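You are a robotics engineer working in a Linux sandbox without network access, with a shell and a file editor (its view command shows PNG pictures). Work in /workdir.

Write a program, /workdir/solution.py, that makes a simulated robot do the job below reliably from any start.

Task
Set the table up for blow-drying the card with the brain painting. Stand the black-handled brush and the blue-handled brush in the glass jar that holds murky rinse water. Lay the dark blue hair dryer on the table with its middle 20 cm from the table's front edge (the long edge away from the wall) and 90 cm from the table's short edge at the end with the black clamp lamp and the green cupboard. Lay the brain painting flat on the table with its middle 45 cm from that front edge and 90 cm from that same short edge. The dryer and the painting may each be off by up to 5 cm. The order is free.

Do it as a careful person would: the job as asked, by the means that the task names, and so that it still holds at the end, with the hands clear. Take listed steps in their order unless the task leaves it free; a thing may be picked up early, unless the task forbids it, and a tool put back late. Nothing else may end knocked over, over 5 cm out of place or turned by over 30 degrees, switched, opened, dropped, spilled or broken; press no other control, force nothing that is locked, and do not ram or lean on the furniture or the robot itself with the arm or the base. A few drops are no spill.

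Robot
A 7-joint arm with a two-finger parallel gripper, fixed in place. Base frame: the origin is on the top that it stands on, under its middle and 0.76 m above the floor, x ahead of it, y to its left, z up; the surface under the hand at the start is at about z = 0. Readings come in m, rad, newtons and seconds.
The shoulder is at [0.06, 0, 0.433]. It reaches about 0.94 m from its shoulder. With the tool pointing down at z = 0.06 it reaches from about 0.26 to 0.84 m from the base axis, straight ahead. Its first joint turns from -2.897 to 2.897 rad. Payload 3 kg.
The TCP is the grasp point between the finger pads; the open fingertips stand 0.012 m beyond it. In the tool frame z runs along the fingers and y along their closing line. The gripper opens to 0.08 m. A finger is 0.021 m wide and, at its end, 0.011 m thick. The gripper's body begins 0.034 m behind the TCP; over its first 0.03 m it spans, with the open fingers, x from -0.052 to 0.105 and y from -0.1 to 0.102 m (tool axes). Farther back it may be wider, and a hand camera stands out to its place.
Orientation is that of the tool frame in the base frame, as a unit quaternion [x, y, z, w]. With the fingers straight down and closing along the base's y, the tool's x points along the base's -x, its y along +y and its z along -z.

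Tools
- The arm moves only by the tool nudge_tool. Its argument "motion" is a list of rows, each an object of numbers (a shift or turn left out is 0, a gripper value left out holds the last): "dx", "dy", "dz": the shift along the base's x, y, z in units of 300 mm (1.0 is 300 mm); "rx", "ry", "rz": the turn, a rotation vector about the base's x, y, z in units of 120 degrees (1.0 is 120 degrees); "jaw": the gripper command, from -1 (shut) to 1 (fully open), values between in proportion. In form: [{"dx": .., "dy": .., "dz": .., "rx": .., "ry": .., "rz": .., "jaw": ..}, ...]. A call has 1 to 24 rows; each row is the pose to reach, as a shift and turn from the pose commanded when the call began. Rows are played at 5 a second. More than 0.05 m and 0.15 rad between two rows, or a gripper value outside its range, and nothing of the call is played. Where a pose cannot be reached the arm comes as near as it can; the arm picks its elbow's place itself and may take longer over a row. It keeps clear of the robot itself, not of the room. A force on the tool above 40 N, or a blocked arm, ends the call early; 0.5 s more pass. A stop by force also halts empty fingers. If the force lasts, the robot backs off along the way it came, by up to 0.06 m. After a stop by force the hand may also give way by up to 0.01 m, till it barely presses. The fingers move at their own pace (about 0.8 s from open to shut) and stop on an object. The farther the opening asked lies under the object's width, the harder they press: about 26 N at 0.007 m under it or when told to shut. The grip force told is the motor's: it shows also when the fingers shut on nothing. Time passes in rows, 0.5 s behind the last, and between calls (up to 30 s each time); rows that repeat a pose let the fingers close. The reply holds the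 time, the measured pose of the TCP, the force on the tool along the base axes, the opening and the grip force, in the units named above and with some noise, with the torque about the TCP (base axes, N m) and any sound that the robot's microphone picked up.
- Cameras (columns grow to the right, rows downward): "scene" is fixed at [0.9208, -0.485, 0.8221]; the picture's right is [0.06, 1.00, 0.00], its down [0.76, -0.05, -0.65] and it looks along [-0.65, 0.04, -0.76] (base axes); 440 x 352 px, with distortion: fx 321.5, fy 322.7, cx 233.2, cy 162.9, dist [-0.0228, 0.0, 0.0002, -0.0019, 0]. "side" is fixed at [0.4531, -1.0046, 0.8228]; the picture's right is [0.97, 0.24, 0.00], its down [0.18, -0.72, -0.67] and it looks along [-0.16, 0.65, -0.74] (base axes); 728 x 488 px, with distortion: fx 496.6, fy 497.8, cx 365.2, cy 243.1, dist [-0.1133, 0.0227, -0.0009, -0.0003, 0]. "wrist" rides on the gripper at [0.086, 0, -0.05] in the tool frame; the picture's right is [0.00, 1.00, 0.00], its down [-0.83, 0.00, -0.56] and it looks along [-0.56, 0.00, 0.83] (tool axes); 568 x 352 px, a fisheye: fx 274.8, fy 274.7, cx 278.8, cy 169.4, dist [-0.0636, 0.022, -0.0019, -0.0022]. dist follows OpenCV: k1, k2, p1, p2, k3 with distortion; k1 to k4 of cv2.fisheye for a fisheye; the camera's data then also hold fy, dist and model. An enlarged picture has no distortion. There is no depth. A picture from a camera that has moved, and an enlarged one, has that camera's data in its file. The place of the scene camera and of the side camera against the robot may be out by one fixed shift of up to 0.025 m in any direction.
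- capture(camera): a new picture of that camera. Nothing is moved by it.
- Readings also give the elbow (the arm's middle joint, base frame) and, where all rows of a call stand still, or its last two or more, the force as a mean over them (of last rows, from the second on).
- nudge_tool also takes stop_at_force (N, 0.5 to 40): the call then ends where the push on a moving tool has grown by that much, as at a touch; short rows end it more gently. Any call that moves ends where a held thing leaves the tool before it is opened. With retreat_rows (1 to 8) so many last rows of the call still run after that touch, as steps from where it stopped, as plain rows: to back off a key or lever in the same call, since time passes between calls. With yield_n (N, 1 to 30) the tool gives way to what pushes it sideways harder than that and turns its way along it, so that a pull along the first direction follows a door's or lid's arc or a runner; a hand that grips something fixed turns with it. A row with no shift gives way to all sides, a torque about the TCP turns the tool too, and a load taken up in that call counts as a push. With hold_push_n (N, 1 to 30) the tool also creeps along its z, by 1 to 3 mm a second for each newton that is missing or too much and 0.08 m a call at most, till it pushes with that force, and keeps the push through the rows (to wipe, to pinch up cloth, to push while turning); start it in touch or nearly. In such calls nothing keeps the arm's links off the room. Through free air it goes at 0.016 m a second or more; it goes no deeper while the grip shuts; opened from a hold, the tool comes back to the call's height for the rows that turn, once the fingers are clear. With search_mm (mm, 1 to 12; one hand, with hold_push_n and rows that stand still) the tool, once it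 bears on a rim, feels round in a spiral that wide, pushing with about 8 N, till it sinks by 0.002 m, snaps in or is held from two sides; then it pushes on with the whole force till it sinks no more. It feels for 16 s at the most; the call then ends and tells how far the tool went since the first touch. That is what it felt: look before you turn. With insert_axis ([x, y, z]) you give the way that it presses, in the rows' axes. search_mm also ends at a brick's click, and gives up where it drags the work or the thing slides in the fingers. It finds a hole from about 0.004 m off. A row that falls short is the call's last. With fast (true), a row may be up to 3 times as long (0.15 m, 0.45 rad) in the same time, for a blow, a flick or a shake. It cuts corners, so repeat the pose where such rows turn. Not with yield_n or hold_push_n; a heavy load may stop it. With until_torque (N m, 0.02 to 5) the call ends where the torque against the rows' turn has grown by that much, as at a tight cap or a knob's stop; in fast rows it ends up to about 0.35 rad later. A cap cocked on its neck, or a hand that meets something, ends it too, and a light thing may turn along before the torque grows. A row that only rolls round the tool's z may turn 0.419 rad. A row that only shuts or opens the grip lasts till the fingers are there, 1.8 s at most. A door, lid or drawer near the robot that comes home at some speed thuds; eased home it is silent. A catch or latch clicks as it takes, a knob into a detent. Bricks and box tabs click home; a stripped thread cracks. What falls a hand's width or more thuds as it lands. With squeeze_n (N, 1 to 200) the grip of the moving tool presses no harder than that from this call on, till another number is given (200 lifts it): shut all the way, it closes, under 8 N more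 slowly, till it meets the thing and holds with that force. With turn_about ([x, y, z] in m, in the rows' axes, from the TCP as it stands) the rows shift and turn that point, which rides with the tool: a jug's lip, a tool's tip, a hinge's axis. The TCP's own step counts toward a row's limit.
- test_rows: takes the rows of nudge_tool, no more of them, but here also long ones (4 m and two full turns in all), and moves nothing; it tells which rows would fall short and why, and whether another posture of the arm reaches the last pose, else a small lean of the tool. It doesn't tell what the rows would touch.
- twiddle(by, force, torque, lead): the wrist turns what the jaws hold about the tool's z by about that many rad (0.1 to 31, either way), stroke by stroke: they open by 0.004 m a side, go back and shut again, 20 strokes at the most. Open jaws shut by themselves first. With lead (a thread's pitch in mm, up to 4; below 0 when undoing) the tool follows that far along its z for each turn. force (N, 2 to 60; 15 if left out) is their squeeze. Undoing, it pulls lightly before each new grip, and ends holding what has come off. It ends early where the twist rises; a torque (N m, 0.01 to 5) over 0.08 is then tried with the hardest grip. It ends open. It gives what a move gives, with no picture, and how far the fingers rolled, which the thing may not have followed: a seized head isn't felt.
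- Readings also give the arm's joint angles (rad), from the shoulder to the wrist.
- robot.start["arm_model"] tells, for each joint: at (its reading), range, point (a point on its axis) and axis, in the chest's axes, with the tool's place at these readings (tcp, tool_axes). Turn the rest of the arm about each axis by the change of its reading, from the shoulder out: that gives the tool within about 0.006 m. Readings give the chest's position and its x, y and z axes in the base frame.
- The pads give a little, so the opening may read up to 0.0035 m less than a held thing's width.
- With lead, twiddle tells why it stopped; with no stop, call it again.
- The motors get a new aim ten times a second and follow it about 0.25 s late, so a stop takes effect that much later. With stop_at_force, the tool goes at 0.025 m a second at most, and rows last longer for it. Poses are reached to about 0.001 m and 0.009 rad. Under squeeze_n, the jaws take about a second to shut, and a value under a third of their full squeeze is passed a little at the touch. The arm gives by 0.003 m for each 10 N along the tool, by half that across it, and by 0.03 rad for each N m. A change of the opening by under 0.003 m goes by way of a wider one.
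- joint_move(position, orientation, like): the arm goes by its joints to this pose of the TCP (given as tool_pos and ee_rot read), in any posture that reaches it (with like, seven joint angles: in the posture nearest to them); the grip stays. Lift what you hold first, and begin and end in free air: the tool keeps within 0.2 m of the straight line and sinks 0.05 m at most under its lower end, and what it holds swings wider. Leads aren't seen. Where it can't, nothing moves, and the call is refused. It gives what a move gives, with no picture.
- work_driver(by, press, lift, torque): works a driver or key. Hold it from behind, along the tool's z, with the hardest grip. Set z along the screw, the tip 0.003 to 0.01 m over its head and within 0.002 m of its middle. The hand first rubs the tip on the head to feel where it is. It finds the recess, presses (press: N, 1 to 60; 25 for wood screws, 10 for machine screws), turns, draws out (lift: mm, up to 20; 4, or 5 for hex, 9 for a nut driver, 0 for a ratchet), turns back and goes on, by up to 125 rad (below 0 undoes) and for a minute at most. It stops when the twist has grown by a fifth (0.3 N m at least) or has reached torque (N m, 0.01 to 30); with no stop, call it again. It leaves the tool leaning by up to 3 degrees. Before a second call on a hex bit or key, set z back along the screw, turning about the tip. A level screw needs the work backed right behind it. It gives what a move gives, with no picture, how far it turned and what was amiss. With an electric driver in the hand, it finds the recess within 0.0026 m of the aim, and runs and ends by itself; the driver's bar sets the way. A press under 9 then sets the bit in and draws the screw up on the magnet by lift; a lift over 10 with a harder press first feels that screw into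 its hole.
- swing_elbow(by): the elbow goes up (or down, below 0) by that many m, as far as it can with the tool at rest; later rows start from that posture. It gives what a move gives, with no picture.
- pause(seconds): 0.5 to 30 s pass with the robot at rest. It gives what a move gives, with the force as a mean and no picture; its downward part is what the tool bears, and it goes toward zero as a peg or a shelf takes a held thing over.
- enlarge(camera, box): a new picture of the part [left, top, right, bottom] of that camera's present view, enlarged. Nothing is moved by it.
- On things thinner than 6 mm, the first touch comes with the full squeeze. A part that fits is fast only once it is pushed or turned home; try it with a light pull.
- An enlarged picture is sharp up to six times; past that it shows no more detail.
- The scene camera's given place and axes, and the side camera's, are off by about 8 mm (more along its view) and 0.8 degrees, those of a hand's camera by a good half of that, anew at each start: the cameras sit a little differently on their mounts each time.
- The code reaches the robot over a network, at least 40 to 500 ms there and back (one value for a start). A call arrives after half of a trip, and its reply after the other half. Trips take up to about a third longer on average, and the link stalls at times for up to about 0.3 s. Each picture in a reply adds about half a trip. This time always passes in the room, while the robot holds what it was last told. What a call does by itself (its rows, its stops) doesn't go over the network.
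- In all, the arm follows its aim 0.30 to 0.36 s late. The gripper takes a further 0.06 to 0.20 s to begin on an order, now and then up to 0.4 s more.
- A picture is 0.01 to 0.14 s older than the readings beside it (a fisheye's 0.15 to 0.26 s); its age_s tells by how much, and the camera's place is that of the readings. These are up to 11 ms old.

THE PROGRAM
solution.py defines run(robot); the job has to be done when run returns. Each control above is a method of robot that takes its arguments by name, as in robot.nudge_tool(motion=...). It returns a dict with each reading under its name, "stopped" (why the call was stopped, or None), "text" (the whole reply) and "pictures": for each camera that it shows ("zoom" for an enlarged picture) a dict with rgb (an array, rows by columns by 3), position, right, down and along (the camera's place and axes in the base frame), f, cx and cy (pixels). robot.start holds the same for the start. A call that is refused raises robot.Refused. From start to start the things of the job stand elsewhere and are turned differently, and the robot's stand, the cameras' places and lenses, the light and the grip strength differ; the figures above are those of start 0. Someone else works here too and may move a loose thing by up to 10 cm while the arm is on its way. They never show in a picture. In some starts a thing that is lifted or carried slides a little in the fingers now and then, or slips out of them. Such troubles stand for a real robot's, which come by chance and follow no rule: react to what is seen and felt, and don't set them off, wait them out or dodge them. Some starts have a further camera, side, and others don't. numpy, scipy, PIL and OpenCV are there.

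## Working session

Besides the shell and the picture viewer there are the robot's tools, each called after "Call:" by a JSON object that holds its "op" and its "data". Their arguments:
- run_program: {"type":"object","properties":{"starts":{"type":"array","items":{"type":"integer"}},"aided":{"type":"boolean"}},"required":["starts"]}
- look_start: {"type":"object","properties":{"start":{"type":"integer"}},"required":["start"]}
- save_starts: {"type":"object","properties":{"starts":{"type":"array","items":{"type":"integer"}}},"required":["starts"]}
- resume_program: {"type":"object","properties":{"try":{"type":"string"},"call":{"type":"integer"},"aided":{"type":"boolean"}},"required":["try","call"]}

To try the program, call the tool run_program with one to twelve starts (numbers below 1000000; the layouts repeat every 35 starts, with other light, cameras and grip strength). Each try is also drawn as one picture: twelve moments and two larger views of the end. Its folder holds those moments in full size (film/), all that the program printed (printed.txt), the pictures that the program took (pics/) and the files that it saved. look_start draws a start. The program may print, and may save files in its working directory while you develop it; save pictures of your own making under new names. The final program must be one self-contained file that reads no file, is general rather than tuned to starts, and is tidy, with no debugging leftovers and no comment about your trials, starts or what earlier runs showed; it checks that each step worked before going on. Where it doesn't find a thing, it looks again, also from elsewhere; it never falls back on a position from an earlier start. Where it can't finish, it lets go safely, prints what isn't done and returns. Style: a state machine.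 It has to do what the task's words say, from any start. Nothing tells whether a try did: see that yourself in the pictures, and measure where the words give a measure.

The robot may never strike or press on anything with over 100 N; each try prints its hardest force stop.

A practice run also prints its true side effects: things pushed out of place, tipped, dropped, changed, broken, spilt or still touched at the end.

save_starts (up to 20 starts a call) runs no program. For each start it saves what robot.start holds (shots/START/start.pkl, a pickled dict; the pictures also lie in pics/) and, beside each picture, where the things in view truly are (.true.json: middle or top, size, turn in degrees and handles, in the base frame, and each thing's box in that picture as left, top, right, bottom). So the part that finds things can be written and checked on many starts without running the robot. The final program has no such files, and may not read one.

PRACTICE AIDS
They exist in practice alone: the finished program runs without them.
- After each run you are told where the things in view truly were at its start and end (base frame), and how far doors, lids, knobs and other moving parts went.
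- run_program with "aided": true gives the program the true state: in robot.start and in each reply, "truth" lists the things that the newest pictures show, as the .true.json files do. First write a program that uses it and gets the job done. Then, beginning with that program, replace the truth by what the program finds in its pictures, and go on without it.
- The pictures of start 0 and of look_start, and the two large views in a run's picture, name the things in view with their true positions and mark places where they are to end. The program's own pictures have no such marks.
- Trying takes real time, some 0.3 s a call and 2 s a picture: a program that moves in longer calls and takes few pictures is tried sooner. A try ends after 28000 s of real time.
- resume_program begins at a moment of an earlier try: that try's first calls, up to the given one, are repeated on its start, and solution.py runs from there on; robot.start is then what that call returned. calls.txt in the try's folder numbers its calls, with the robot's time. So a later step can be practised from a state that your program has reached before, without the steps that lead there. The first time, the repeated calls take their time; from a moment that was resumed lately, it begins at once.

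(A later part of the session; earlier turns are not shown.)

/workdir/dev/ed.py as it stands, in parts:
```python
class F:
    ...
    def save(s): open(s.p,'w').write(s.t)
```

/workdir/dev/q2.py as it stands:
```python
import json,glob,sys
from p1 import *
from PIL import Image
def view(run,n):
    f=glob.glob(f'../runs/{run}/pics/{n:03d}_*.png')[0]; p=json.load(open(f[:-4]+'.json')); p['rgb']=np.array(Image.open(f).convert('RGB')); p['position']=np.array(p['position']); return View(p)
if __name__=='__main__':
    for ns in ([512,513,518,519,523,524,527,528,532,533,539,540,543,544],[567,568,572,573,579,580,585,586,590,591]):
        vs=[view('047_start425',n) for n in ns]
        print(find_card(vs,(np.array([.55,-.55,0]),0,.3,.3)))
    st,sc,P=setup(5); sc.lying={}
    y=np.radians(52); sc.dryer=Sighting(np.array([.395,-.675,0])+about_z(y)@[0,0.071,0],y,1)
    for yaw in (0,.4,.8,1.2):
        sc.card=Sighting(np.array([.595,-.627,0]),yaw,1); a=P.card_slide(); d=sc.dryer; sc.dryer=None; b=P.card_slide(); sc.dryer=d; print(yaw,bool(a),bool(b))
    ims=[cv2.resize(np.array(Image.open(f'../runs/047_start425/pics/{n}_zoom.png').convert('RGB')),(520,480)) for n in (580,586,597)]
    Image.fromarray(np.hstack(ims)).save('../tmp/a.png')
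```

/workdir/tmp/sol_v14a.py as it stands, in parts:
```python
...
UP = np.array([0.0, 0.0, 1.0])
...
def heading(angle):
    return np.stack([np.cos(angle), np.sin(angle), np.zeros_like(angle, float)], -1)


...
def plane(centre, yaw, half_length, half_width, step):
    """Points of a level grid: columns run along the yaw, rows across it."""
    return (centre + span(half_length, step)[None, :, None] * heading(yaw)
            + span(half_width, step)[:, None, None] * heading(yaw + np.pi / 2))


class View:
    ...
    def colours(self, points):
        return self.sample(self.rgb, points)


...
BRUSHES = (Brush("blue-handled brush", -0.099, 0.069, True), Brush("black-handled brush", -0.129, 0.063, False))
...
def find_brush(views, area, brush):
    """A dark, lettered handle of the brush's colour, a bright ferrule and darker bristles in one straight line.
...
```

Call:
{"op": "run_program", "data": {"starts": [469,470,471,472,473,474,475,476,477,478,479,480]}}

```text
start 469: the program ran to its end; ended at 462 s after 259 calls; force stops 0; side effects: none; picture: runs/066_start469/film.png
truly, at the start (base frame, m): flat brush middle [0.333, -0.412, 0.004], turned -26.0 degrees; rinse water jar middle [0.176, -0.474, 0.053], turned 6.0 degrees; round brush middle [0.217, -0.643, 0.004], turned 75.0 degrees; hair dryer middle [0.595, -0.534, 0.046], turned 129.0 degrees; work table front strip top [0.265, -0.654, 0.0], turned -45.0 degrees; brain painting middle [0.553, -0.32, 0.001]; paint-stained table middle top [0.439, -0.368, 0.0], turned -45.0 degrees
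truly, at the end (base frame, m): flat brush middle [0.183, -0.457, 0.087], turned -139.0 degrees; rinse water jar middle [0.176, -0.474, 0.053], turned 6.0 degrees; round brush middle [0.191, -0.464, 0.082], turned -142.0 degrees; hair dryer middle [0.41, -0.671, 0.046], turned 59.0 degrees; work table front strip top [0.265, -0.654, 0.0], turned -45.0 degrees; brain painting middle [0.57, -0.494, 0.001]; paint-stained table middle top [0.439, -0.368, 0.0], turned -45.0 degrees; dryer filter lid middle [0.406, -0.538, 0.047], turned to -0.0 degrees (shut 0.0, open 110.0); dryer speed switch middle [0.449, -0.631, 0.045], slid to -0.0 (shut 0.0, open 0.016); dryer heat switch middle [0.468, -0.638, 0.041], slid to 0.016 (shut 0.0, open 0.016)
truly, parts that move: dryer filter lid turns from 0 (shut) to 110 (open) degrees: -0 at the start, -0 to -0 on the way, -0 at the end; dryer speed switch slides from 0 (shut) to 16 (open) mm: -0 at the start, -0 to -0 on the way, -0 at the end; dryer heat switch slides from 0 (shut) to 16 (open) mm: 16 at the start, 16 to 16 on the way, 16 at the end; white lamp head turns from -25 (shut) to 40 (open) degrees: -0 at the start, -0 to -0 on the way, -0 at the end; cool shot button slides from 0 (shut) to 4 (open) mm: -0 at the start, -0 to -0 on the way, -0 at the end; black lamp head turns from -25 (shut) to 40 (open) degrees: -0 at the start, -0 to -0 on the way, -0 at the end
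Done.

start 470: the program ran to its end; ended at 484 s after 256 calls; force stops 0; side effects: none; picture: runs/066_start470/film.png
truly, at the start (base frame, m): flat brush middle [0.287, -0.352, 0.004], turned -68.0 degrees; rinse water jar middle [0.118, -0.614, 0.053], turned 37.0 degrees; round brush middle [0.331, -0.663, 0.004], turned -111.0 degrees; hair dryer middle [0.575, -0.552, 0.046], turned 97.0 degrees; work table front strip top [0.265, -0.654, 0.0], turned -45.0 degrees; brain painting middle [0.553, -0.32, 0.001]; paint-stained table middle top [0.439, -0.368, 0.0], turned -45.0 degrees
truly, at the end (base frame, m): flat brush middle [0.143, -0.618, 0.094], turned -154.0 degrees; rinse water jar middle [0.118, -0.614, 0.053], turned 37.0 degrees; round brush middle [0.137, -0.61, 0.082], turned -167.0 degrees; hair dryer middle [0.398, -0.672, 0.046], turned 53.0 degrees; work table front strip top [0.265, -0.654, 0.0], turned -45.0 degrees; brain painting middle [0.569, -0.496, 0.001]; paint-stained table middle top [0.439, -0.368, 0.0], turned -45.0 degrees; dryer filter lid middle [0.408, -0.54, 0.047], turned to -0.0 degrees (shut 0.0, open 110.0); cool shot button middle [0.407, -0.639, 0.031], slid to -0.0 (shut 0.0, open 0.004); dryer speed switch middle [0.441, -0.636, 0.045], slid to -0.0 (shut 0.0, open 0.016); dryer heat switch middle [0.459, -0.645, 0.041], slid to 0.016 (shut 0.0, open 0.016)
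truly, parts that move: dryer filter lid turns from 0 (shut) to 110 (open) degrees: -0 at the start, -0 to -0 on the way, -0 at the end; cool shot button slides from 0 (shut) to 4 (open) mm: -0 at the start, -0 to -0 on the way, -0 at the end; dryer speed switch slides from 0 (shut) to 16 (open) mm: -0 at the start, -0 to -0 on the way, -0 at the end; dryer heat switch slides from 0 (shut) to 16 (open) mm: 16 at the start, 16 to 16 on the way, 16 at the end; black lamp head turns from -25 (shut) to 40 (open) degrees: -0 at the start, -0 to -0 on the way, -0 at the end; white lamp head turns from -25 (shut) to 40 (open) degrees: -0 at the start, -0 to -0 on the way, -0 at the end
Done.

start 471: the program ran to its end; ended at 529 s after 308 calls; force stops 0; side effects: none; picture: runs/066_start471/film.png
truly, at the start (base frame, m): flat brush middle [0.309, 0.131, 0.004], turned -88.0 degrees; rinse water jar middle [0.241, -0.193, 0.053], turned 45.0 degrees; round brush middle [0.52, 0.175, 0.004], turned 45.0 degrees; hair dryer middle [0.502, 0.363, 0.046], turned 145.0 degrees; work table front strip top [0.513, 0.124, 0.0], turned 45.0 degrees; brain painting middle [0.179, 0.412, 0.001]; paint-stained table middle top [0.226, 0.297, 0.0], turned 45.0 degrees
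truly, at the end (base frame, m): flat brush middle [0.224, -0.186, 0.088], turned -48.0 degrees; rinse water jar middle [0.241, -0.193, 0.053], turned 45.0 degrees; round brush middle [0.229, -0.18, 0.082], turned -47.0 degrees; hair dryer middle [0.535, 0.261, 0.046], turned 135.0 degrees; work table front strip top [0.513, 0.124, 0.0], turned 45.0 degrees; brain painting middle [0.352, 0.429, 0.001]; paint-stained table middle top [0.226, 0.297, 0.0], turned 45.0 degrees
truly, parts that move: dryer speed switch slides from 0 (shut) to 16 (open) mm: -0 at the start, -0 to -0 on the way, -0 at the end; dryer heat switch slides from 0 (shut) to 16 (open) mm: 16 at the start, 16 to 16 on the way, 16 at the end; dryer filter lid turns from 0 (shut) to 110 (open) degrees: -0 at the start, -0 to -0 on the way, -0 at the end; cool shot button slides from 0 (shut) to 4 (open) mm: -0 at the start, -0 to -0 on the way, -0 at the end; white lamp head turns from -25 (shut) to 40 (open) degrees: -0 at the start, -0 to -0 on the way, -0 at the end; black lamp head turns from -25 (shut) to 40 (open) degrees: -0 at the start, -0 to -0 on the way, -0 at the end
GRASP_BRUSH: the fingers have not closed on the black-handled brush
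Done.

start 472: the program ran to its end; ended at 487 s after 259 calls; force stops 0; side effects: none; picture: runs/066_start472/film.png
truly, at the start (base frame, m): flat brush middle [0.405, -0.312, 0.004], turned 73.0 degrees; rinse water jar middle [0.028, -0.449, 0.053], turned 140.0 degrees; round brush middle [0.268, -0.543, 0.004], turned 153.0 degrees; hair dryer middle [0.585, -0.715, 0.046], turned 47.0 degrees; work table front strip top [0.265, -0.654, 0.0], turned -45.0 degrees; brain painting middle [0.553, -0.32, 0.001]; paint-stained table middle top [0.439, -0.368, 0.0], turned -45.0 degrees; black lamp head middle [0.442, -0.039, 0.422], turned to -0.0 degrees (shut -25.0, open 40.0)
truly, at the end (base frame, m): flat brush middle [0.038, -0.435, 0.087], turned -150.0 degrees; rinse water jar middle [0.028, -0.449, 0.053], turned 140.0 degrees; round brush middle [0.044, -0.441, 0.082], turned -149.0 degrees; hair dryer middle [0.401, -0.679, 0.046], turned 53.0 degrees; work table front strip top [0.265, -0.654, 0.0], turned -45.0 degrees; brain painting middle [0.569, -0.49, 0.001]; paint-stained table middle top [0.439, -0.368, 0.0], turned -45.0 degrees
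truly, parts that move: black lamp head turns from -25 (shut) to 40 (open) degrees: -0 at the start, -0 to -0 on the way, -0 at the end; cool shot button slides from 0 (shut) to 4 (open) mm: -0 at the start, -0 to -0 on the way, -0 at the end; dryer filter lid turns from 0 (shut) to 110 (open) degrees: -0 at the start, -0 to -0 on the way, -0 at the end; dryer speed switch slides from 0 (shut) to 16 (open) mm: -0 at the start, -0 to -0 on the way, -0 at the end; dryer heat switch slides from 0 (shut) to 16 (open) mm: 16 at the start, 16 to 16 on the way, 16 at the end; white lamp head turns from -25 (shut) to 40 (open) degrees: -0 at the start, -0 to -0 on the way, -0 at the end
Done.

start 473: the program ran to its end; ended at 513 s after 267 calls; force stops 0; side effects: none; picture: runs/066_start473/film.png
truly, at the start (base frame, m): flat brush middle [0.355, -0.385, 0.004], turned -155.0 degrees; rinse water jar middle [0.125, -0.405, 0.053], turned -8.0 degrees; round brush middle [0.438, -0.776, 0.004], turned -77.0 degrees; hair dryer middle [0.569, -0.515, 0.046], turned -37.0 degrees; work table front strip top [0.265, -0.654, 0.0], turned -45.0 degrees; brain painting middle [0.553, -0.32, 0.001]; paint-stained table middle top [0.439, -0.368, 0.0], turned -45.0 degrees; black lamp head middle [0.442, -0.039, 0.422], turned to -0.0 degrees (shut -25.0, open 40.0); violet paint pan middle [0.534, -0.144, 0.008], turned -43.0 degrees; indigo paint pan middle [0.516, -0.128, 0.008], turned -43.0 degrees; sap green paint pan middle [0.552, -0.161, 0.008], turned -43.0 degrees; burnt sienna paint pan middle [0.57, -0.178, 0.008], turned -43.0 degrees; speckled paint box middle [0.561, -0.165, 0.009], turned -43.0 degrees; blank card middle [0.392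, -0.074, 0.0]; lamp black paint pan middle [0.588, -0.195, 0.008], turned -43.0 degrees; viridian paint pan middle [0.623, -0.228, 0.008], turned -43.0 degrees
truly, at the end (base frame, m): flat brush middle [0.14, -0.412, 0.086], turned 148.0 degrees; rinse water jar middle [0.125, -0.405, 0.053], turned -8.0 degrees; round brush middle [0.104, -0.413, 0.085], turned 17.0 degrees; hair dryer middle [0.394, -0.676, 0.046], turned 23.0 degrees; work table front strip top [0.265, -0.654, 0.0], turned -45.0 degrees; brain painting middle [0.568, -0.489, 0.001]; paint-stained table middle top [0.439, -0.368, 0.0], turned -45.0 degrees; dryer filter lid middle [0.471, -0.568, 0.047], turned to -0.0 degrees (shut 0.0, open 110.0)
truly, parts that move: black lamp head turns from -25 (shut) to 40 (open) degrees: -0 at the start, -0 to -0 on the way, -0 at the end; cool shot button slides from 0 (shut) to 4 (open) mm: -0 at the start, -0 to -0 on the way, -0 at the end; dryer heat switch slides from 0 (shut) to 16 (open) mm: 16 at the start, 16 to 16 on the way, 16 at the end; dryer speed switch slides from 0 (shut) to 16 (open) mm: -0 at the start, -0 to -0 on the way, -0 at the end; dryer filter lid turns from 0 (shut) to 110 (open) degrees: -0 at the start, -0 to -0 on the way, -0 at the end; white lamp head turns from -25 (shut) to 40 (open) degrees: -0 at the start, -0 to -0 on the way, -0 at the end
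Done.

start 474: the program ran to its end; ended at 598 s after 308 calls; force stops 0; side effects: none; picture: runs/066_start474/film.png
truly, at the start (base frame, m): flat brush middle [0.28, 0.286, 0.004], turned -126.0 degrees; rinse water jar middle [0.278, -0.199, 0.053], turned 97.0 degrees; round brush middle [0.595, 0.109, 0.004], turned 56.0 degrees; hair dryer middle [0.449, 0.458, 0.046], turned -40.0 degrees; work table front strip top [0.513, 0.124, 0.0], turned 45.0 degrees; brain painting middle [0.179, 0.412, 0.001]; paint-stained table middle top [0.226, 0.297, 0.0], turned 45.0 degrees
truly, at the end (base frame, m): flat brush middle [0.259, -0.197, 0.088], turned -40.0 degrees; rinse water jar middle [0.278, -0.199, 0.053], turned 97.0 degrees; round brush middle [0.269, -0.194, 0.076], turned -32.0 degrees; hair dryer middle [0.53, 0.235, 0.046], turned 87.0 degrees; work table front strip top [0.513, 0.124, 0.0], turned 45.0 degrees; brain painting middle [0.353, 0.423, 0.001]; paint-stained table middle top [0.226, 0.297, 0.0], turned 45.0 degrees
truly, parts that move: dryer heat switch slides from 0 (shut) to 16 (open) mm: 16 at the start, 16 to 16 on the way, 16 at the end; dryer speed switch slides from 0 (shut) to 16 (open) mm: -0 at the start, -0 to -0 on the way, -0 at the end; dryer filter lid turns from 0 (shut) to 110 (open) degrees: -0 at the start, -0 to -0 on the way, -0 at the end; cool shot button slides from 0 (shut) to 4 (open) mm: -0 at the start, -0 to -0 on the way, -0 at the end; white lamp head turns from -25 (shut) to 40 (open) degrees: -0 at the start, -0 to -0 on the way, -0 at the end; black lamp head turns from -25 (shut) to 40 (open) degrees: -0 at the start, -0 to -0 on the way, -0 at the end
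GRASP_BRUSH: the fingers have not closed on the blue-handled brush
Done.

start 475: the program ran to its end; ended at 507 s after 264 calls; force stops 0; side effects: none; picture: runs/066_start475/film.png
truly, at the start (base frame, m): flat brush middle [0.423, -0.42, 0.004], turned -84.0 degrees; rinse water jar middle [0.098, -0.428, 0.053], turned -110.0 degrees; round brush middle [0.326, -0.712, 0.004], turned -122.0 degrees; hair dryer middle [0.569, -0.768, 0.046], turned 43.0 degrees; work table front strip top [0.265, -0.654, 0.0], turned -45.0 degrees; brain painting middle [0.553, -0.32, 0.001]; paint-stained table middle top [0.439, -0.368, 0.0], turned -45.0 degrees; black lamp head middle [0.442, -0.039, 0.422], turned to -0.0 degrees (shut -25.0, open 40.0); indigo paint pan middle [0.516, -0.128, 0.008], turned -43.0 degrees; violet paint pan middle [0.534, -0.144, 0.008], turned -43.0 degrees; sap green paint pan middle [0.552, -0.161, 0.008], turned -43.0 degrees; white lamp head middle [0.846, -0.311, 0.442], turned to -0.0 degrees (shut -25.0, open 40.0); burnt sienna paint pan middle [0.57, -0.178, 0.008], turned -43.0 degrees; speckled paint box middle [0.561, -0.165, 0.009], turned -43.0 degrees; cobalt blue paint pan middle [0.54, -0.102, 0.008], turned -43.0 degrees; magenta paint pan middle [0.558, -0.118, 0.008], turned -43.0 degrees
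truly, at the end (base frame, m): flat brush middle [0.073, -0.42, 0.097], turned -47.0 degrees; rinse water jar middle [0.098, -0.428, 0.053], turned -110.0 degrees; round brush middle [0.08, -0.415, 0.085], turned -35.0 degrees; hair dryer middle [0.396, -0.681, 0.046], turned 36.0 degrees; work table front strip top [0.265, -0.654, 0.0], turned -45.0 degrees; brain painting middle [0.57, -0.493, 0.001]; paint-stained table middle top [0.439, -0.368, 0.0], turned -45.0 degrees; dryer filter lid middle [0.445, -0.557, 0.047], turned to -0.0 degrees (shut 0.0, open 110.0)
truly, parts that move: black lamp head turns from -25 (shut) to 40 (open) degrees: -0 at the start, -0 to -0 on the way, -0 at the end; white lamp head turns from -25 (shut) to 40 (open) degrees: -0 at the start, -0 to -0 on the way, -0 at the end; dryer filter lid turns from 0 (shut) to 110 (open) degrees: -0 at the start, -0 to -0 on the way, -0 at the end; cool shot button slides from 0 (shut) to 4 (open) mm: -0 at the start, -0 to -0 on the way, -0 at the end; dryer speed switch slides from 0 (shut) to 16 (open) mm: -0 at the start, -0 to -0 on the way, -0 at the end; dryer heat switch slides from 0 (shut) to 16 (open) mm: 16 at the start, 16 to 16 on the way, 16 at the end
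Done.

start 476: the program ran to its end; ended at 606 s after 354 calls; force stops 0; side effects: none; picture: runs/066_start476/film.png
truly, at the start (base frame, m): flat brush middle [0.39, 0.209, 0.004], turned -145.0 degrees; rinse water jar middle [0.412, -0.058, 0.053], turned -83.0 degrees; round brush middle [0.564, 0.055, 0.004], turned 82.0 degrees; hair dryer middle [0.223, 0.288, 0.046], turned 38.0 degrees; work table front strip top [0.513, 0.124, 0.0], turned 45.0 degrees; brain painting middle [0.178, 0.412, 0.001]; paint-stained table middle top [0.226, 0.297, 0.0], turned 45.0 degrees
truly, at the end (base frame, m): flat brush middle [0.401, -0.043, 0.087], turned -26.0 degrees; rinse water jar middle [0.412, -0.058, 0.053], turned -83.0 degrees; round brush middle [0.397, -0.049, 0.081], turned -30.0 degrees; hair dryer middle [0.538, 0.249, 0.046], turned 98.0 degrees; work table front strip top [0.513, 0.124, 0.0], turned 45.0 degrees; brain painting middle [0.351, 0.43, 0.001]; paint-stained table middle top [0.226, 0.297, 0.0], turned 45.0 degrees
truly, parts that move: dryer heat switch slides from 0 (shut) to 16 (open) mm: 16 at the start, 16 to 16 on the way, 16 at the end; dryer speed switch slides from 0 (shut) to 16 (open) mm: -0 at the start, -0 to -0 on the way, -0 at the end; dryer filter lid turns from 0 (shut) to 110 (open) degrees: -0 at the start, -0 to -0 on the way, -0 at the end; cool shot button slides from 0 (shut) to 4 (open) mm: -0 at the start, -0 to -0 on the way, -0 at the end; white lamp head turns from -25 (shut) to 40 (open) degrees: -0 at the start, -0 to -0 on the way, -0 at the end; black lamp head turns from -25 (shut) to 40 (open) degrees: -0 at the start, -0 to -0 on the way, -0 at the end
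GRASP_BRUSH: the fingers have not closed on the blue-handled brush
Done.

start 477: the program ran to its end; ended at 716 s after 377 calls; force stops 0; side effects: none; picture: runs/066_start477/film.png
truly, at the start (base frame, m): flat brush middle [0.41, -0.416, 0.004], turned 44.0 degrees; rinse water jar middle [0.194, -0.54, 0.053], turned -108.0 degrees; round brush middle [0.337, -0.723, 0.004], turned -179.0 degrees; hair dryer middle [0.623, -0.505, 0.046], turned 34.0 degrees; work table front strip top [0.265, -0.654, 0.0], turned -45.0 degrees; brain painting middle [0.553, -0.32, 0.001]; paint-stained table middle top [0.438, -0.368, 0.0], turned -45.0 degrees; black lamp head middle [0.442, -0.039, 0.422], turned to -0.0 degrees (shut -25.0, open 40.0); bottle cap middle [0.728, -0.014, 0.099], turned -30.0 degrees; bottle cap middle [0.675, 0.039, 0.099], turned -30.0 degrees; bottle cap middle [0.781, -0.067, 0.099], turned -44.0 degrees; white lamp head middle [0.846, -0.311, 0.442], turned to -0.0 degrees (shut -25.0, open 40.0); black paint bottle middle [0.728, -0.014, 0.052], turned -30.0 degrees; teal paint bottle middle [0.675, 0.039, 0.052], turned -30.0 degrees; red oxide paint bottle middle [0.781, -0.067, 0.052], turned -44.0 degrees; speckled paint box lid middle [0.636, -0.083, 0.009], turned to 180.0 degrees (shut 0.0, open 180.0)
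truly, at the end (base frame, m): flat brush middle [0.199, -0.525, 0.087], turned -119.0 degrees; rinse water jar middle [0.194, -0.54, 0.053], turned -108.0 degrees; round brush middle [0.207, -0.527, 0.082], turned -112.0 degrees; hair dryer middle [0.399, -0.682, 0.046], turned 15.0 degrees; work table front strip top [0.265, -0.654, 0.0], turned -45.0 degrees; brain painting middle [0.568, -0.492, 0.001]; paint-stained table middle top [0.438, -0.368, 0.0], turned -45.0 degrees; cool shot button middle [0.426, -0.661, 0.031], slid to -0.0 (shut 0.0, open 0.004); dryer speed switch middle [0.455, -0.68, 0.045], slid to -0.0 (shut 0.0, open 0.016); dryer filter lid middle [0.489, -0.584, 0.047], turned to -0.0 degrees (shut 0.0, open 110.0); dryer heat switch middle [0.464, -0.698, 0.041], slid to 0.016 (shut 0.0, open 0.016)
truly, parts that move: black lamp head turns from -25 (shut) to 40 (open) degrees: -0 at the start, -0 to -0 on the way, -0 at the end; white lamp head turns from -25 (shut) to 40 (open) degrees: -0 at the start, -0 to -0 on the way, -0 at the end; speckled paint box lid turns from 0 (shut) to 180 (open) degrees: 180 at the start, 180 to 180 on the way, 180 at the end; cool shot button slides from 0 (shut) to 4 (open) mm: -0 at the start, -0 to -0 on the way, -0 at the end; dryer speed switch slides from 0 (shut) to 16 (open) mm: -0 at the start, -0 to -0 on the way, -0 at the end; dryer filter lid turns from 0 (shut) to 110 (open) degrees: -0 at the start, -0 to -0 on the way, -0 at the end; dryer heat switch slides from 0 (shut) to 16 (open) mm: 16 at the start, 16 to 16 on the way, 16 at the end
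GRASP_BRUSH: the fingers have not closed on the black-handled brush
Done.

start 478: the program ran to its end; ended at 732 s after 381 calls; force stops 0; side effects: none; picture: runs/066_start478/film.png
truly, at the start (base frame, m): flat brush middle [0.368, -0.551, 0.004], turned -45.0 degrees; rinse water jar middle [0.091, -0.547, 0.053], turned 175.0 degrees; round brush middle [0.222, -0.583, 0.004], turned 56.0 degrees; hair dryer middle [0.641, -0.521, 0.046], turned -135.0 degrees; work table front strip top [0.265, -0.654, 0.0], turned -45.0 degrees; brain painting middle [0.553, -0.32, 0.001]; paint-stained table middle top [0.439, -0.368, 0.0], turned -45.0 degrees
truly, at the end (base frame, m): flat brush middle [0.102, -0.535, 0.086], turned -135.0 degrees; rinse water jar middle [0.091, -0.547, 0.053], turned 175.0 degrees; round brush middle [0.096, -0.529, 0.082], turned -143.0 degrees; hair dryer middle [0.385, -0.676, 0.046], turned -39.0 degrees; work table front strip top [0.265, -0.654, 0.0], turned -45.0 degrees; brain painting middle [0.57, -0.491, 0.001]; paint-stained table middle top [0.439, -0.368, 0.0], turned -45.0 degrees; cool shot button middle [0.417, -0.687, 0.031], slid to -0.0 (shut 0.0, open 0.004); dryer speed switch middle [0.419, -0.721, 0.045], slid to -0.0 (shut 0.0, open 0.016); dryer heat switch middle [0.409, -0.739, 0.041], slid to 0.016 (shut 0.0, open 0.016)
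truly, parts that move: dryer heat switch slides from 0 (shut) to 16 (open) mm: 16 at the start, 16 to 16 on the way, 16 at the end; dryer speed switch slides from 0 (shut) to 16 (open) mm: -0 at the start, -0 to -0 on the way, -0 at the end; black lamp head turns from -25 (shut) to 40 (open) degrees: -0 at the start, -0 to -0 on the way, -0 at the end; dryer filter lid turns from 0 (shut) to 110 (open) degrees: -0 at the start, -0 to -0 on the way, -0 at the end; cool shot button slides from 0 (shut) to 4 (open) mm: -0 at the start, -0 to -0 on the way, -0 at the end; white lamp head turns from -25 (shut) to 40 (open) degrees: -0 at the start, -0 to -0 on the way, -0 at the end
Done.

start 479: the program ran to its end; ended at 473 s after 263 calls; force stops 0; side effects: none; picture: runs/066_start479/film.png
truly, at the start (base frame, m): flat brush middle [0.348, -0.506, 0.004], turned -127.0 degrees; rinse water jar middle [0.194, -0.472, 0.053], turned 67.0 degrees; round brush middle [0.351, -0.631, 0.004], turned 58.0 degrees; hair dryer middle [0.622, -0.512, 0.046], turned -138.0 degrees; work table front strip top [0.265, -0.654, 0.0], turned -45.0 degrees; brain painting middle [0.553, -0.32, 0.001]; paint-stained table middle top [0.439, -0.368, 0.0], turned -45.0 degrees; black lamp head middle [0.442, -0.039, 0.422], turned to -0.0 degrees (shut -25.0, open 40.0); indigo paint pan middle [0.516, -0.128, 0.008], turned -43.0 degrees; violet paint pan middle [0.534, -0.144, 0.008], turned -43.0 degrees; sap green paint pan middle [0.552, -0.161, 0.008], turned -43.0 degrees; blank card middle [0.392, -0.074, 0.0]; burnt sienna paint pan middle [0.57, -0.178, 0.008], turned -43.0 degrees; speckled paint box middle [0.561, -0.165, 0.009], turned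 -43.0 degrees; lamp black paint pan middle [0.588, -0.195, 0.008], turned -43.0 degrees; dryer heat switch middle [0.557, -0.527, 0.041], slid to 0.016 (shut 0.0, open 0.016)
truly, at the end (base frame, m): flat brush middle [0.171, -0.462, 0.096], turned -1.0 degrees; rinse water jar middle [0.194, -0.472, 0.053], turned 67.0 degrees; round brush middle [0.177, -0.472, 0.081], turned 10.0 degrees; hair dryer middle [0.387, -0.678, 0.046], turned -24.0 degrees; work table front strip top [0.265, -0.654, 0.0], turned -45.0 degrees; brain painting middle [0.57, -0.494, 0.001]; paint-stained table middle top [0.439, -0.368, 0.0], turned -45.0 degrees; cool shot button middle [0.421, -0.679, 0.031], slid to -0.0 (shut 0.0, open 0.004); dryer speed switch middle [0.432, -0.712, 0.045], slid to -0.0 (shut 0.0, open 0.016); dryer heat switch middle [0.427, -0.732, 0.041], slid to 0.016 (shut 0.0, open 0.016); dryer filter lid middle [0.519, -0.659, 0.047], turned to -0.0 degrees (shut 0.0, open 110.0)
truly, parts that move: black lamp head turns from -25 (shut) to 40 (open) degrees: -0 at the start, -0 to -0 on the way, -0 at the end; dryer heat switch slides from 0 (shut) to 16 (open) mm: 16 at the start, 16 to 16 on the way, 16 at the end; dryer speed switch slides from 0 (shut) to 16 (open) mm: -0 at the start, -0 to -0 on the way, -0 at the end; cool shot button slides from 0 (shut) to 4 (open) mm: -0 at the start, -0 to -0 on the way, -0 at the end; dryer filter lid turns from 0 (shut) to 110 (open) degrees: -0 at the start, -0 to -0 on the way, -0 at the end; white lamp head turns from -25 (shut) to 40 (open) degrees: -0 at the start, -0 to -0 on the way, -0 at the end
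Done.

start 480: the program ran to its end; ended at 1228 s after 752 calls; force stops 0; side effects: none; picture: runs/066_start480/film.png
truly, at the start (base frame, m): flat brush middle [0.231, -0.364, 0.004], turned 55.0 degrees; rinse water jar middle [0.089, -0.576, 0.053], turned 43.0 degrees; round brush middle [0.386, -0.789, 0.004], turned -65.0 degrees; hair dryer middle [0.555, -0.525, 0.046], turned 131.0 degrees; work table front strip top [0.265, -0.654, 0.0], turned -45.0 degrees; brain painting middle [0.553, -0.32, 0.001]; paint-stained table middle top [0.439, -0.368, 0.0], turned -45.0 degrees; dryer filter lid middle [0.427, -0.486, 0.047], turned to -0.0 degrees (shut 0.0, open 110.0)
truly, at the end (base frame, m): flat brush middle [0.098, -0.591, 0.087], turned 140.0 degrees; rinse water jar middle [0.089, -0.576, 0.053], turned 43.0 degrees; round brush middle [0.106, -0.585, 0.082], turned 152.0 degrees; hair dryer middle [0.393, -0.672, 0.046], turned 90.0 degrees; work table front strip top [0.265, -0.654, 0.0], turned -45.0 degrees; brain painting middle [0.56, -0.5, 0.001]; paint-stained table middle top [0.439, -0.368, 0.0], turned -45.0 degrees; dryer filter lid middle [0.322, -0.56, 0.047], turned to -0.0 degrees (shut 0.0, open 110.0); cool shot button middle [0.38, -0.641, 0.031], slid to -0.0 (shut 0.0, open 0.004); dryer speed switch middle [0.406, -0.618, 0.045], slid to -0.0 (shut 0.0, open 0.016)
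truly, parts that move: dryer filter lid turns from 0 (shut) to 110 (open) degrees: -0 at the start, -0 to -0 on the way, -0 at the end; cool shot button slides from 0 (shut) to 4 (open) mm: -0 at the start, -0 to -0 on the way, -0 at the end; dryer speed switch slides from 0 (shut) to 16 (open) mm: -0 at the start, -0 to -0 on the way, -0 at the end; dryer heat switch slides from 0 (shut) to 16 (open) mm: 16 at the start, 16 to 16 on the way, 16 at the end; black lamp head turns from -25 (shut) to 40 (open) degrees: -0 at the start, -0 to -0 on the way, -0 at the end; white lamp head turns from -25 (shut) to 40 (open) degrees: -0 at the start, -0 to -0 on the way, -0 at the end
GRASP_BRUSH: a motion ended early (stopped in row 9: the held thing left the tool; the commanded pose is now the measured one)
GRASP_BRUSH: the fingers have not closed on the black-handled brush
GRASP_BRUSH: a motion ended early (stopped in row 9: the held thing left the tool; the commanded pose is now the measured one)
AIM_BRUSH: a motion ended early (the held thing left the tool; the commanded pose is now the measured one)
GRASP_BRUSH: a motion ended early (stopped in row 9: the held thing left the tool; the commanded pose is now the measured one)
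AIM_BRUSH: a motion ended early (the held thing left the tool; the commanded pose is now the measured one)
Done.
```

```bash
cd /workdir/runs; for p in 03 04 05 06; do echo $p $(ls -d ${p}?_*/ | wc -l) $(grep -l "have not closed on the bl" ${p}?_*/printed.txt | sed 's#/printed.txt##' | tr '\n' ' '); done; for s in 471 474 476 477; do echo == $s; awk '{printf "%s%s ",$1,substr($4,1,1)}' 066_start$s/calls.txt | cut -c240-900; ls 066_start$s/pics | grep wrist.png | tr -d 'a-z_.' | tr '\n' ' '; echo; done
```

```text
03 40 032_start100 032_start73 038_start319 039_start350 039_start370 039_start383
04 69 043_start399 044_start23 044_start388 045_start30 045_start5 046_start100 047_start424 047_start425 048_start424 049_start438 049_start441 049_start442
05 22 054_start446 054_start455
06 35 066_start471 066_start474 066_start476 066_start477 066_start480
== 471
63p 64e 65j 66p 67c 68n 69n 70n 71n 72n 73n 74j 75j 76j 77j 78n 79p 80e 81n 82p 83e 84n 85n 86n 87n 88j 89j 90p 91e 92j 93j 94j 95j 96p 97e 98j 99p 100e 101j 102j 103p 104c 105n 106n 107n 108n 109n 110n 111n 112n 113n 114j 115p 116c 117e 118j 119p 120c 121e 122j 123j 124p 125c 126e 127j 128j 129p 130c 131e 132j 133j 134p 135c 136e 137j 138p 139c 140e 141j 142j 143j 144p 145e 146j 147p 148e 149j 150j 151j 152j 153j 154j 155p 156e 157j 158j 159j 160j 161p 162c 163n 164n 165n 166n 167n 168n 169j 170j 171j 172j 173n 174p 175e 176n 177p 178e 179n 180n 181n 182n 183j 184j 185p 186e 187j 188j 189j 190j 191p 192e 193j 194p 195e 196j 197j 198p 199c 200n 201n 202
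000 003 008 013 016 020 024 027 032 037 042 046 051 057 081 126 140 144 150 155 161 165 191 233 248 252 257 262 267 271 292 302 308 313 318 323 328 332 
== 474
63e 64j 65j 66j 67j 68p 69c 70n 71n 72n 73n 74n 75n 76n 77n 78n 79j 80j 81p 82c 83e 84j 85p 86c 87e 88j 89p 90c 91e 92j 93p 94c 95e 96j 97p 98c 99e 100j 101j 102p 103c 104e 105j 106j 107p 108e 109j 110j 111p 112e 113j 114j 115j 116p 117e 118j 119j 120j 121j 122p 123c 124n 125n 126n 127n 128n 129n 130j 131j 132j 133j 134n 135p 136e 137n 138p 139e 140n 141n 142n 143n 144j 145j 146p 147e 148j 149j 150p 151e 152j 153j 154j 155p 156e 157j 158j 159j 160p 161c 162n 163n 164n 165n 166n 167n 168j 169j 170j 171j 172n 173p 174e 175n 176p 177e 178n 179n 180n 181n 182j 183j 184j 185j 186p 187e 188j 189j 190p 191e 192j 193j 194p 195e 196j 197j 198j 199j 200p 201c 202
000 005 010 015 018 022 026 030 035 040 045 050 054 061 087 103 107 112 116 121 127 150 193 238 254 258 263 267 273 277 299 309 314 318 323 327 332 337 
== 476
63p 64c 65n 66n 67n 68n 69n 70n 71n 72n 73n 74j 75j 76j 77p 78c 79e 80j 81p 82c 83e 84j 85p 86c 87e 88j 89p 90c 91e 92j 93p 94c 95e 96j 97p 98c 99e 100j 101j 102p 103e 104j 105j 106p 107e 108j 109j 110p 111e 112j 113p 114c 115n 116n 117n 118n 119n 120n 121j 122j 123j 124j 125n 126p 127e 128n 129p 130e 131n 132n 133n 134n 135j 136j 137p 138e 139j 140j 141p 142e 143j 144j 145p 146e 147j 148p 149c 150n 151n 152n 153n 154n 155n 156n 157n 158n 159n 160n 161j 162j 163j 164p 165c 166e 167j 168p 169c 170e 171j 172j 173p 174c 175e 176j 177p 178c 179e 180j 181j 182p 183c 184e 185j 186p 187c 188e 189j 190j 191p 192e 193j 194j 195p 196e 197j 198j 199j 200j 201p 202
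000 005 010 015 018 022 026 029 034 039 044 048 053 058 078 096 100 105 109 114 119 137 177 195 199 205 209 214 219 240 281 297 301 306 310 315 320 341 352 357 361 366 371 379 383 
== 477
63p 64e 65j 66j 67p 68e 69j 70j 71p 72e 73j 74p 75c 76n 77n 78n 79n 80n 81n 82n 83n 84n 85j 86j 87p 88c 89e 90j 91p 92c 93e 94j 95j 96p 97c 98e 99j 100p 101c 102e 103j 104j 105j 106j 107p 108c 109e 110j 111j 112p 113c 114e 115j 116p 117e 118j 119j 120p 121e 122j 123j 124j 125p 126e 127j 128p 129c 130n 131n 132n 133n 134n 135n 136n 137j 138j 139j 140j 141n 142p 143e 144n 145p 146e 147n 148n 149n 150n 151j 152j 153p 154e 155j 156j 157p 158e 159j 160j 161j 162j 163p 164e 165j 166j 167p 168c 169n 170n 171n 172n 173n 174n 175n 176n 177n 178n 179n 180j 181j 182p 183c 184e 185j 186p 187c 188e 189j 190j 191p 192c 193e 194j 195j 196p 197c 198e 199j 200j 201p 202
000 006 011 016 020 023 027 032 037 042 053 059 067 073 093 109 113 119 124 132 138 156 200 217 221 226 232 237 243 262 301 316 320 332 337 344 349 367 377 381 386 391 396 404 409 
```

```bash
cd /workdir/dev; cat > u6.py <<'E'
from q2 import *
rows=[]
for run,a,b,c in (('066_start471',126,191,(0.309,0.131)),('066_start474',87,150,(0.595,0.109)),('066_start476',78,137,(0.564,0.055)),('066_start477',93,156,(0.41,-0.416))):
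    row=[]
    for n in (a,b):
        v=view(run,n); area=(np.array([*c,0]),0.,0.2,0.2)
        im=np.nan_to_num(v.colours(plane(area[0]+0.004*UP,0.,0.2,0.2,0.00125))).clip(0,255).astype('u1')[::-1].copy()
        s=[find_brush([v],area,br) for br in BRUSHES]
        print(run,n,[None if not x else (x.place[:2]+(br.tip+br.butt)/2*heading(x.yaw)[:2]).round(3).tolist()+[round(np.degrees(x.yaw)),round(float(x.score),2)] for x,br in zip(s,BRUSHES)])
        row.append(im)
    rows.append(np.vstack(row))
Image.fromarray(np.hstack(rows)).save('../tmp/a.png')
E
python3 u6.py
```

```text
066_start471 126 [None, [0.308, 0.13, -89, 0.74]]
066_start471 191 [None, [0.366, 0.097, -89, 0.56]]
066_start474 87 [[0.594, 0.104, 56, 0.72], None]
066_start474 150 [[0.654, 0.162, 56, 0.78], None]
066_start476 78 [[0.566, 0.052, 82, 0.75], None]
066_start476 137 [[0.572, 0.129, 81, 0.72], None]
066_start477 93 [None, [0.412, -0.416, 44, 0.8]]
066_start477 156 [None, [0.324, -0.376, 34, 0.81]]
```

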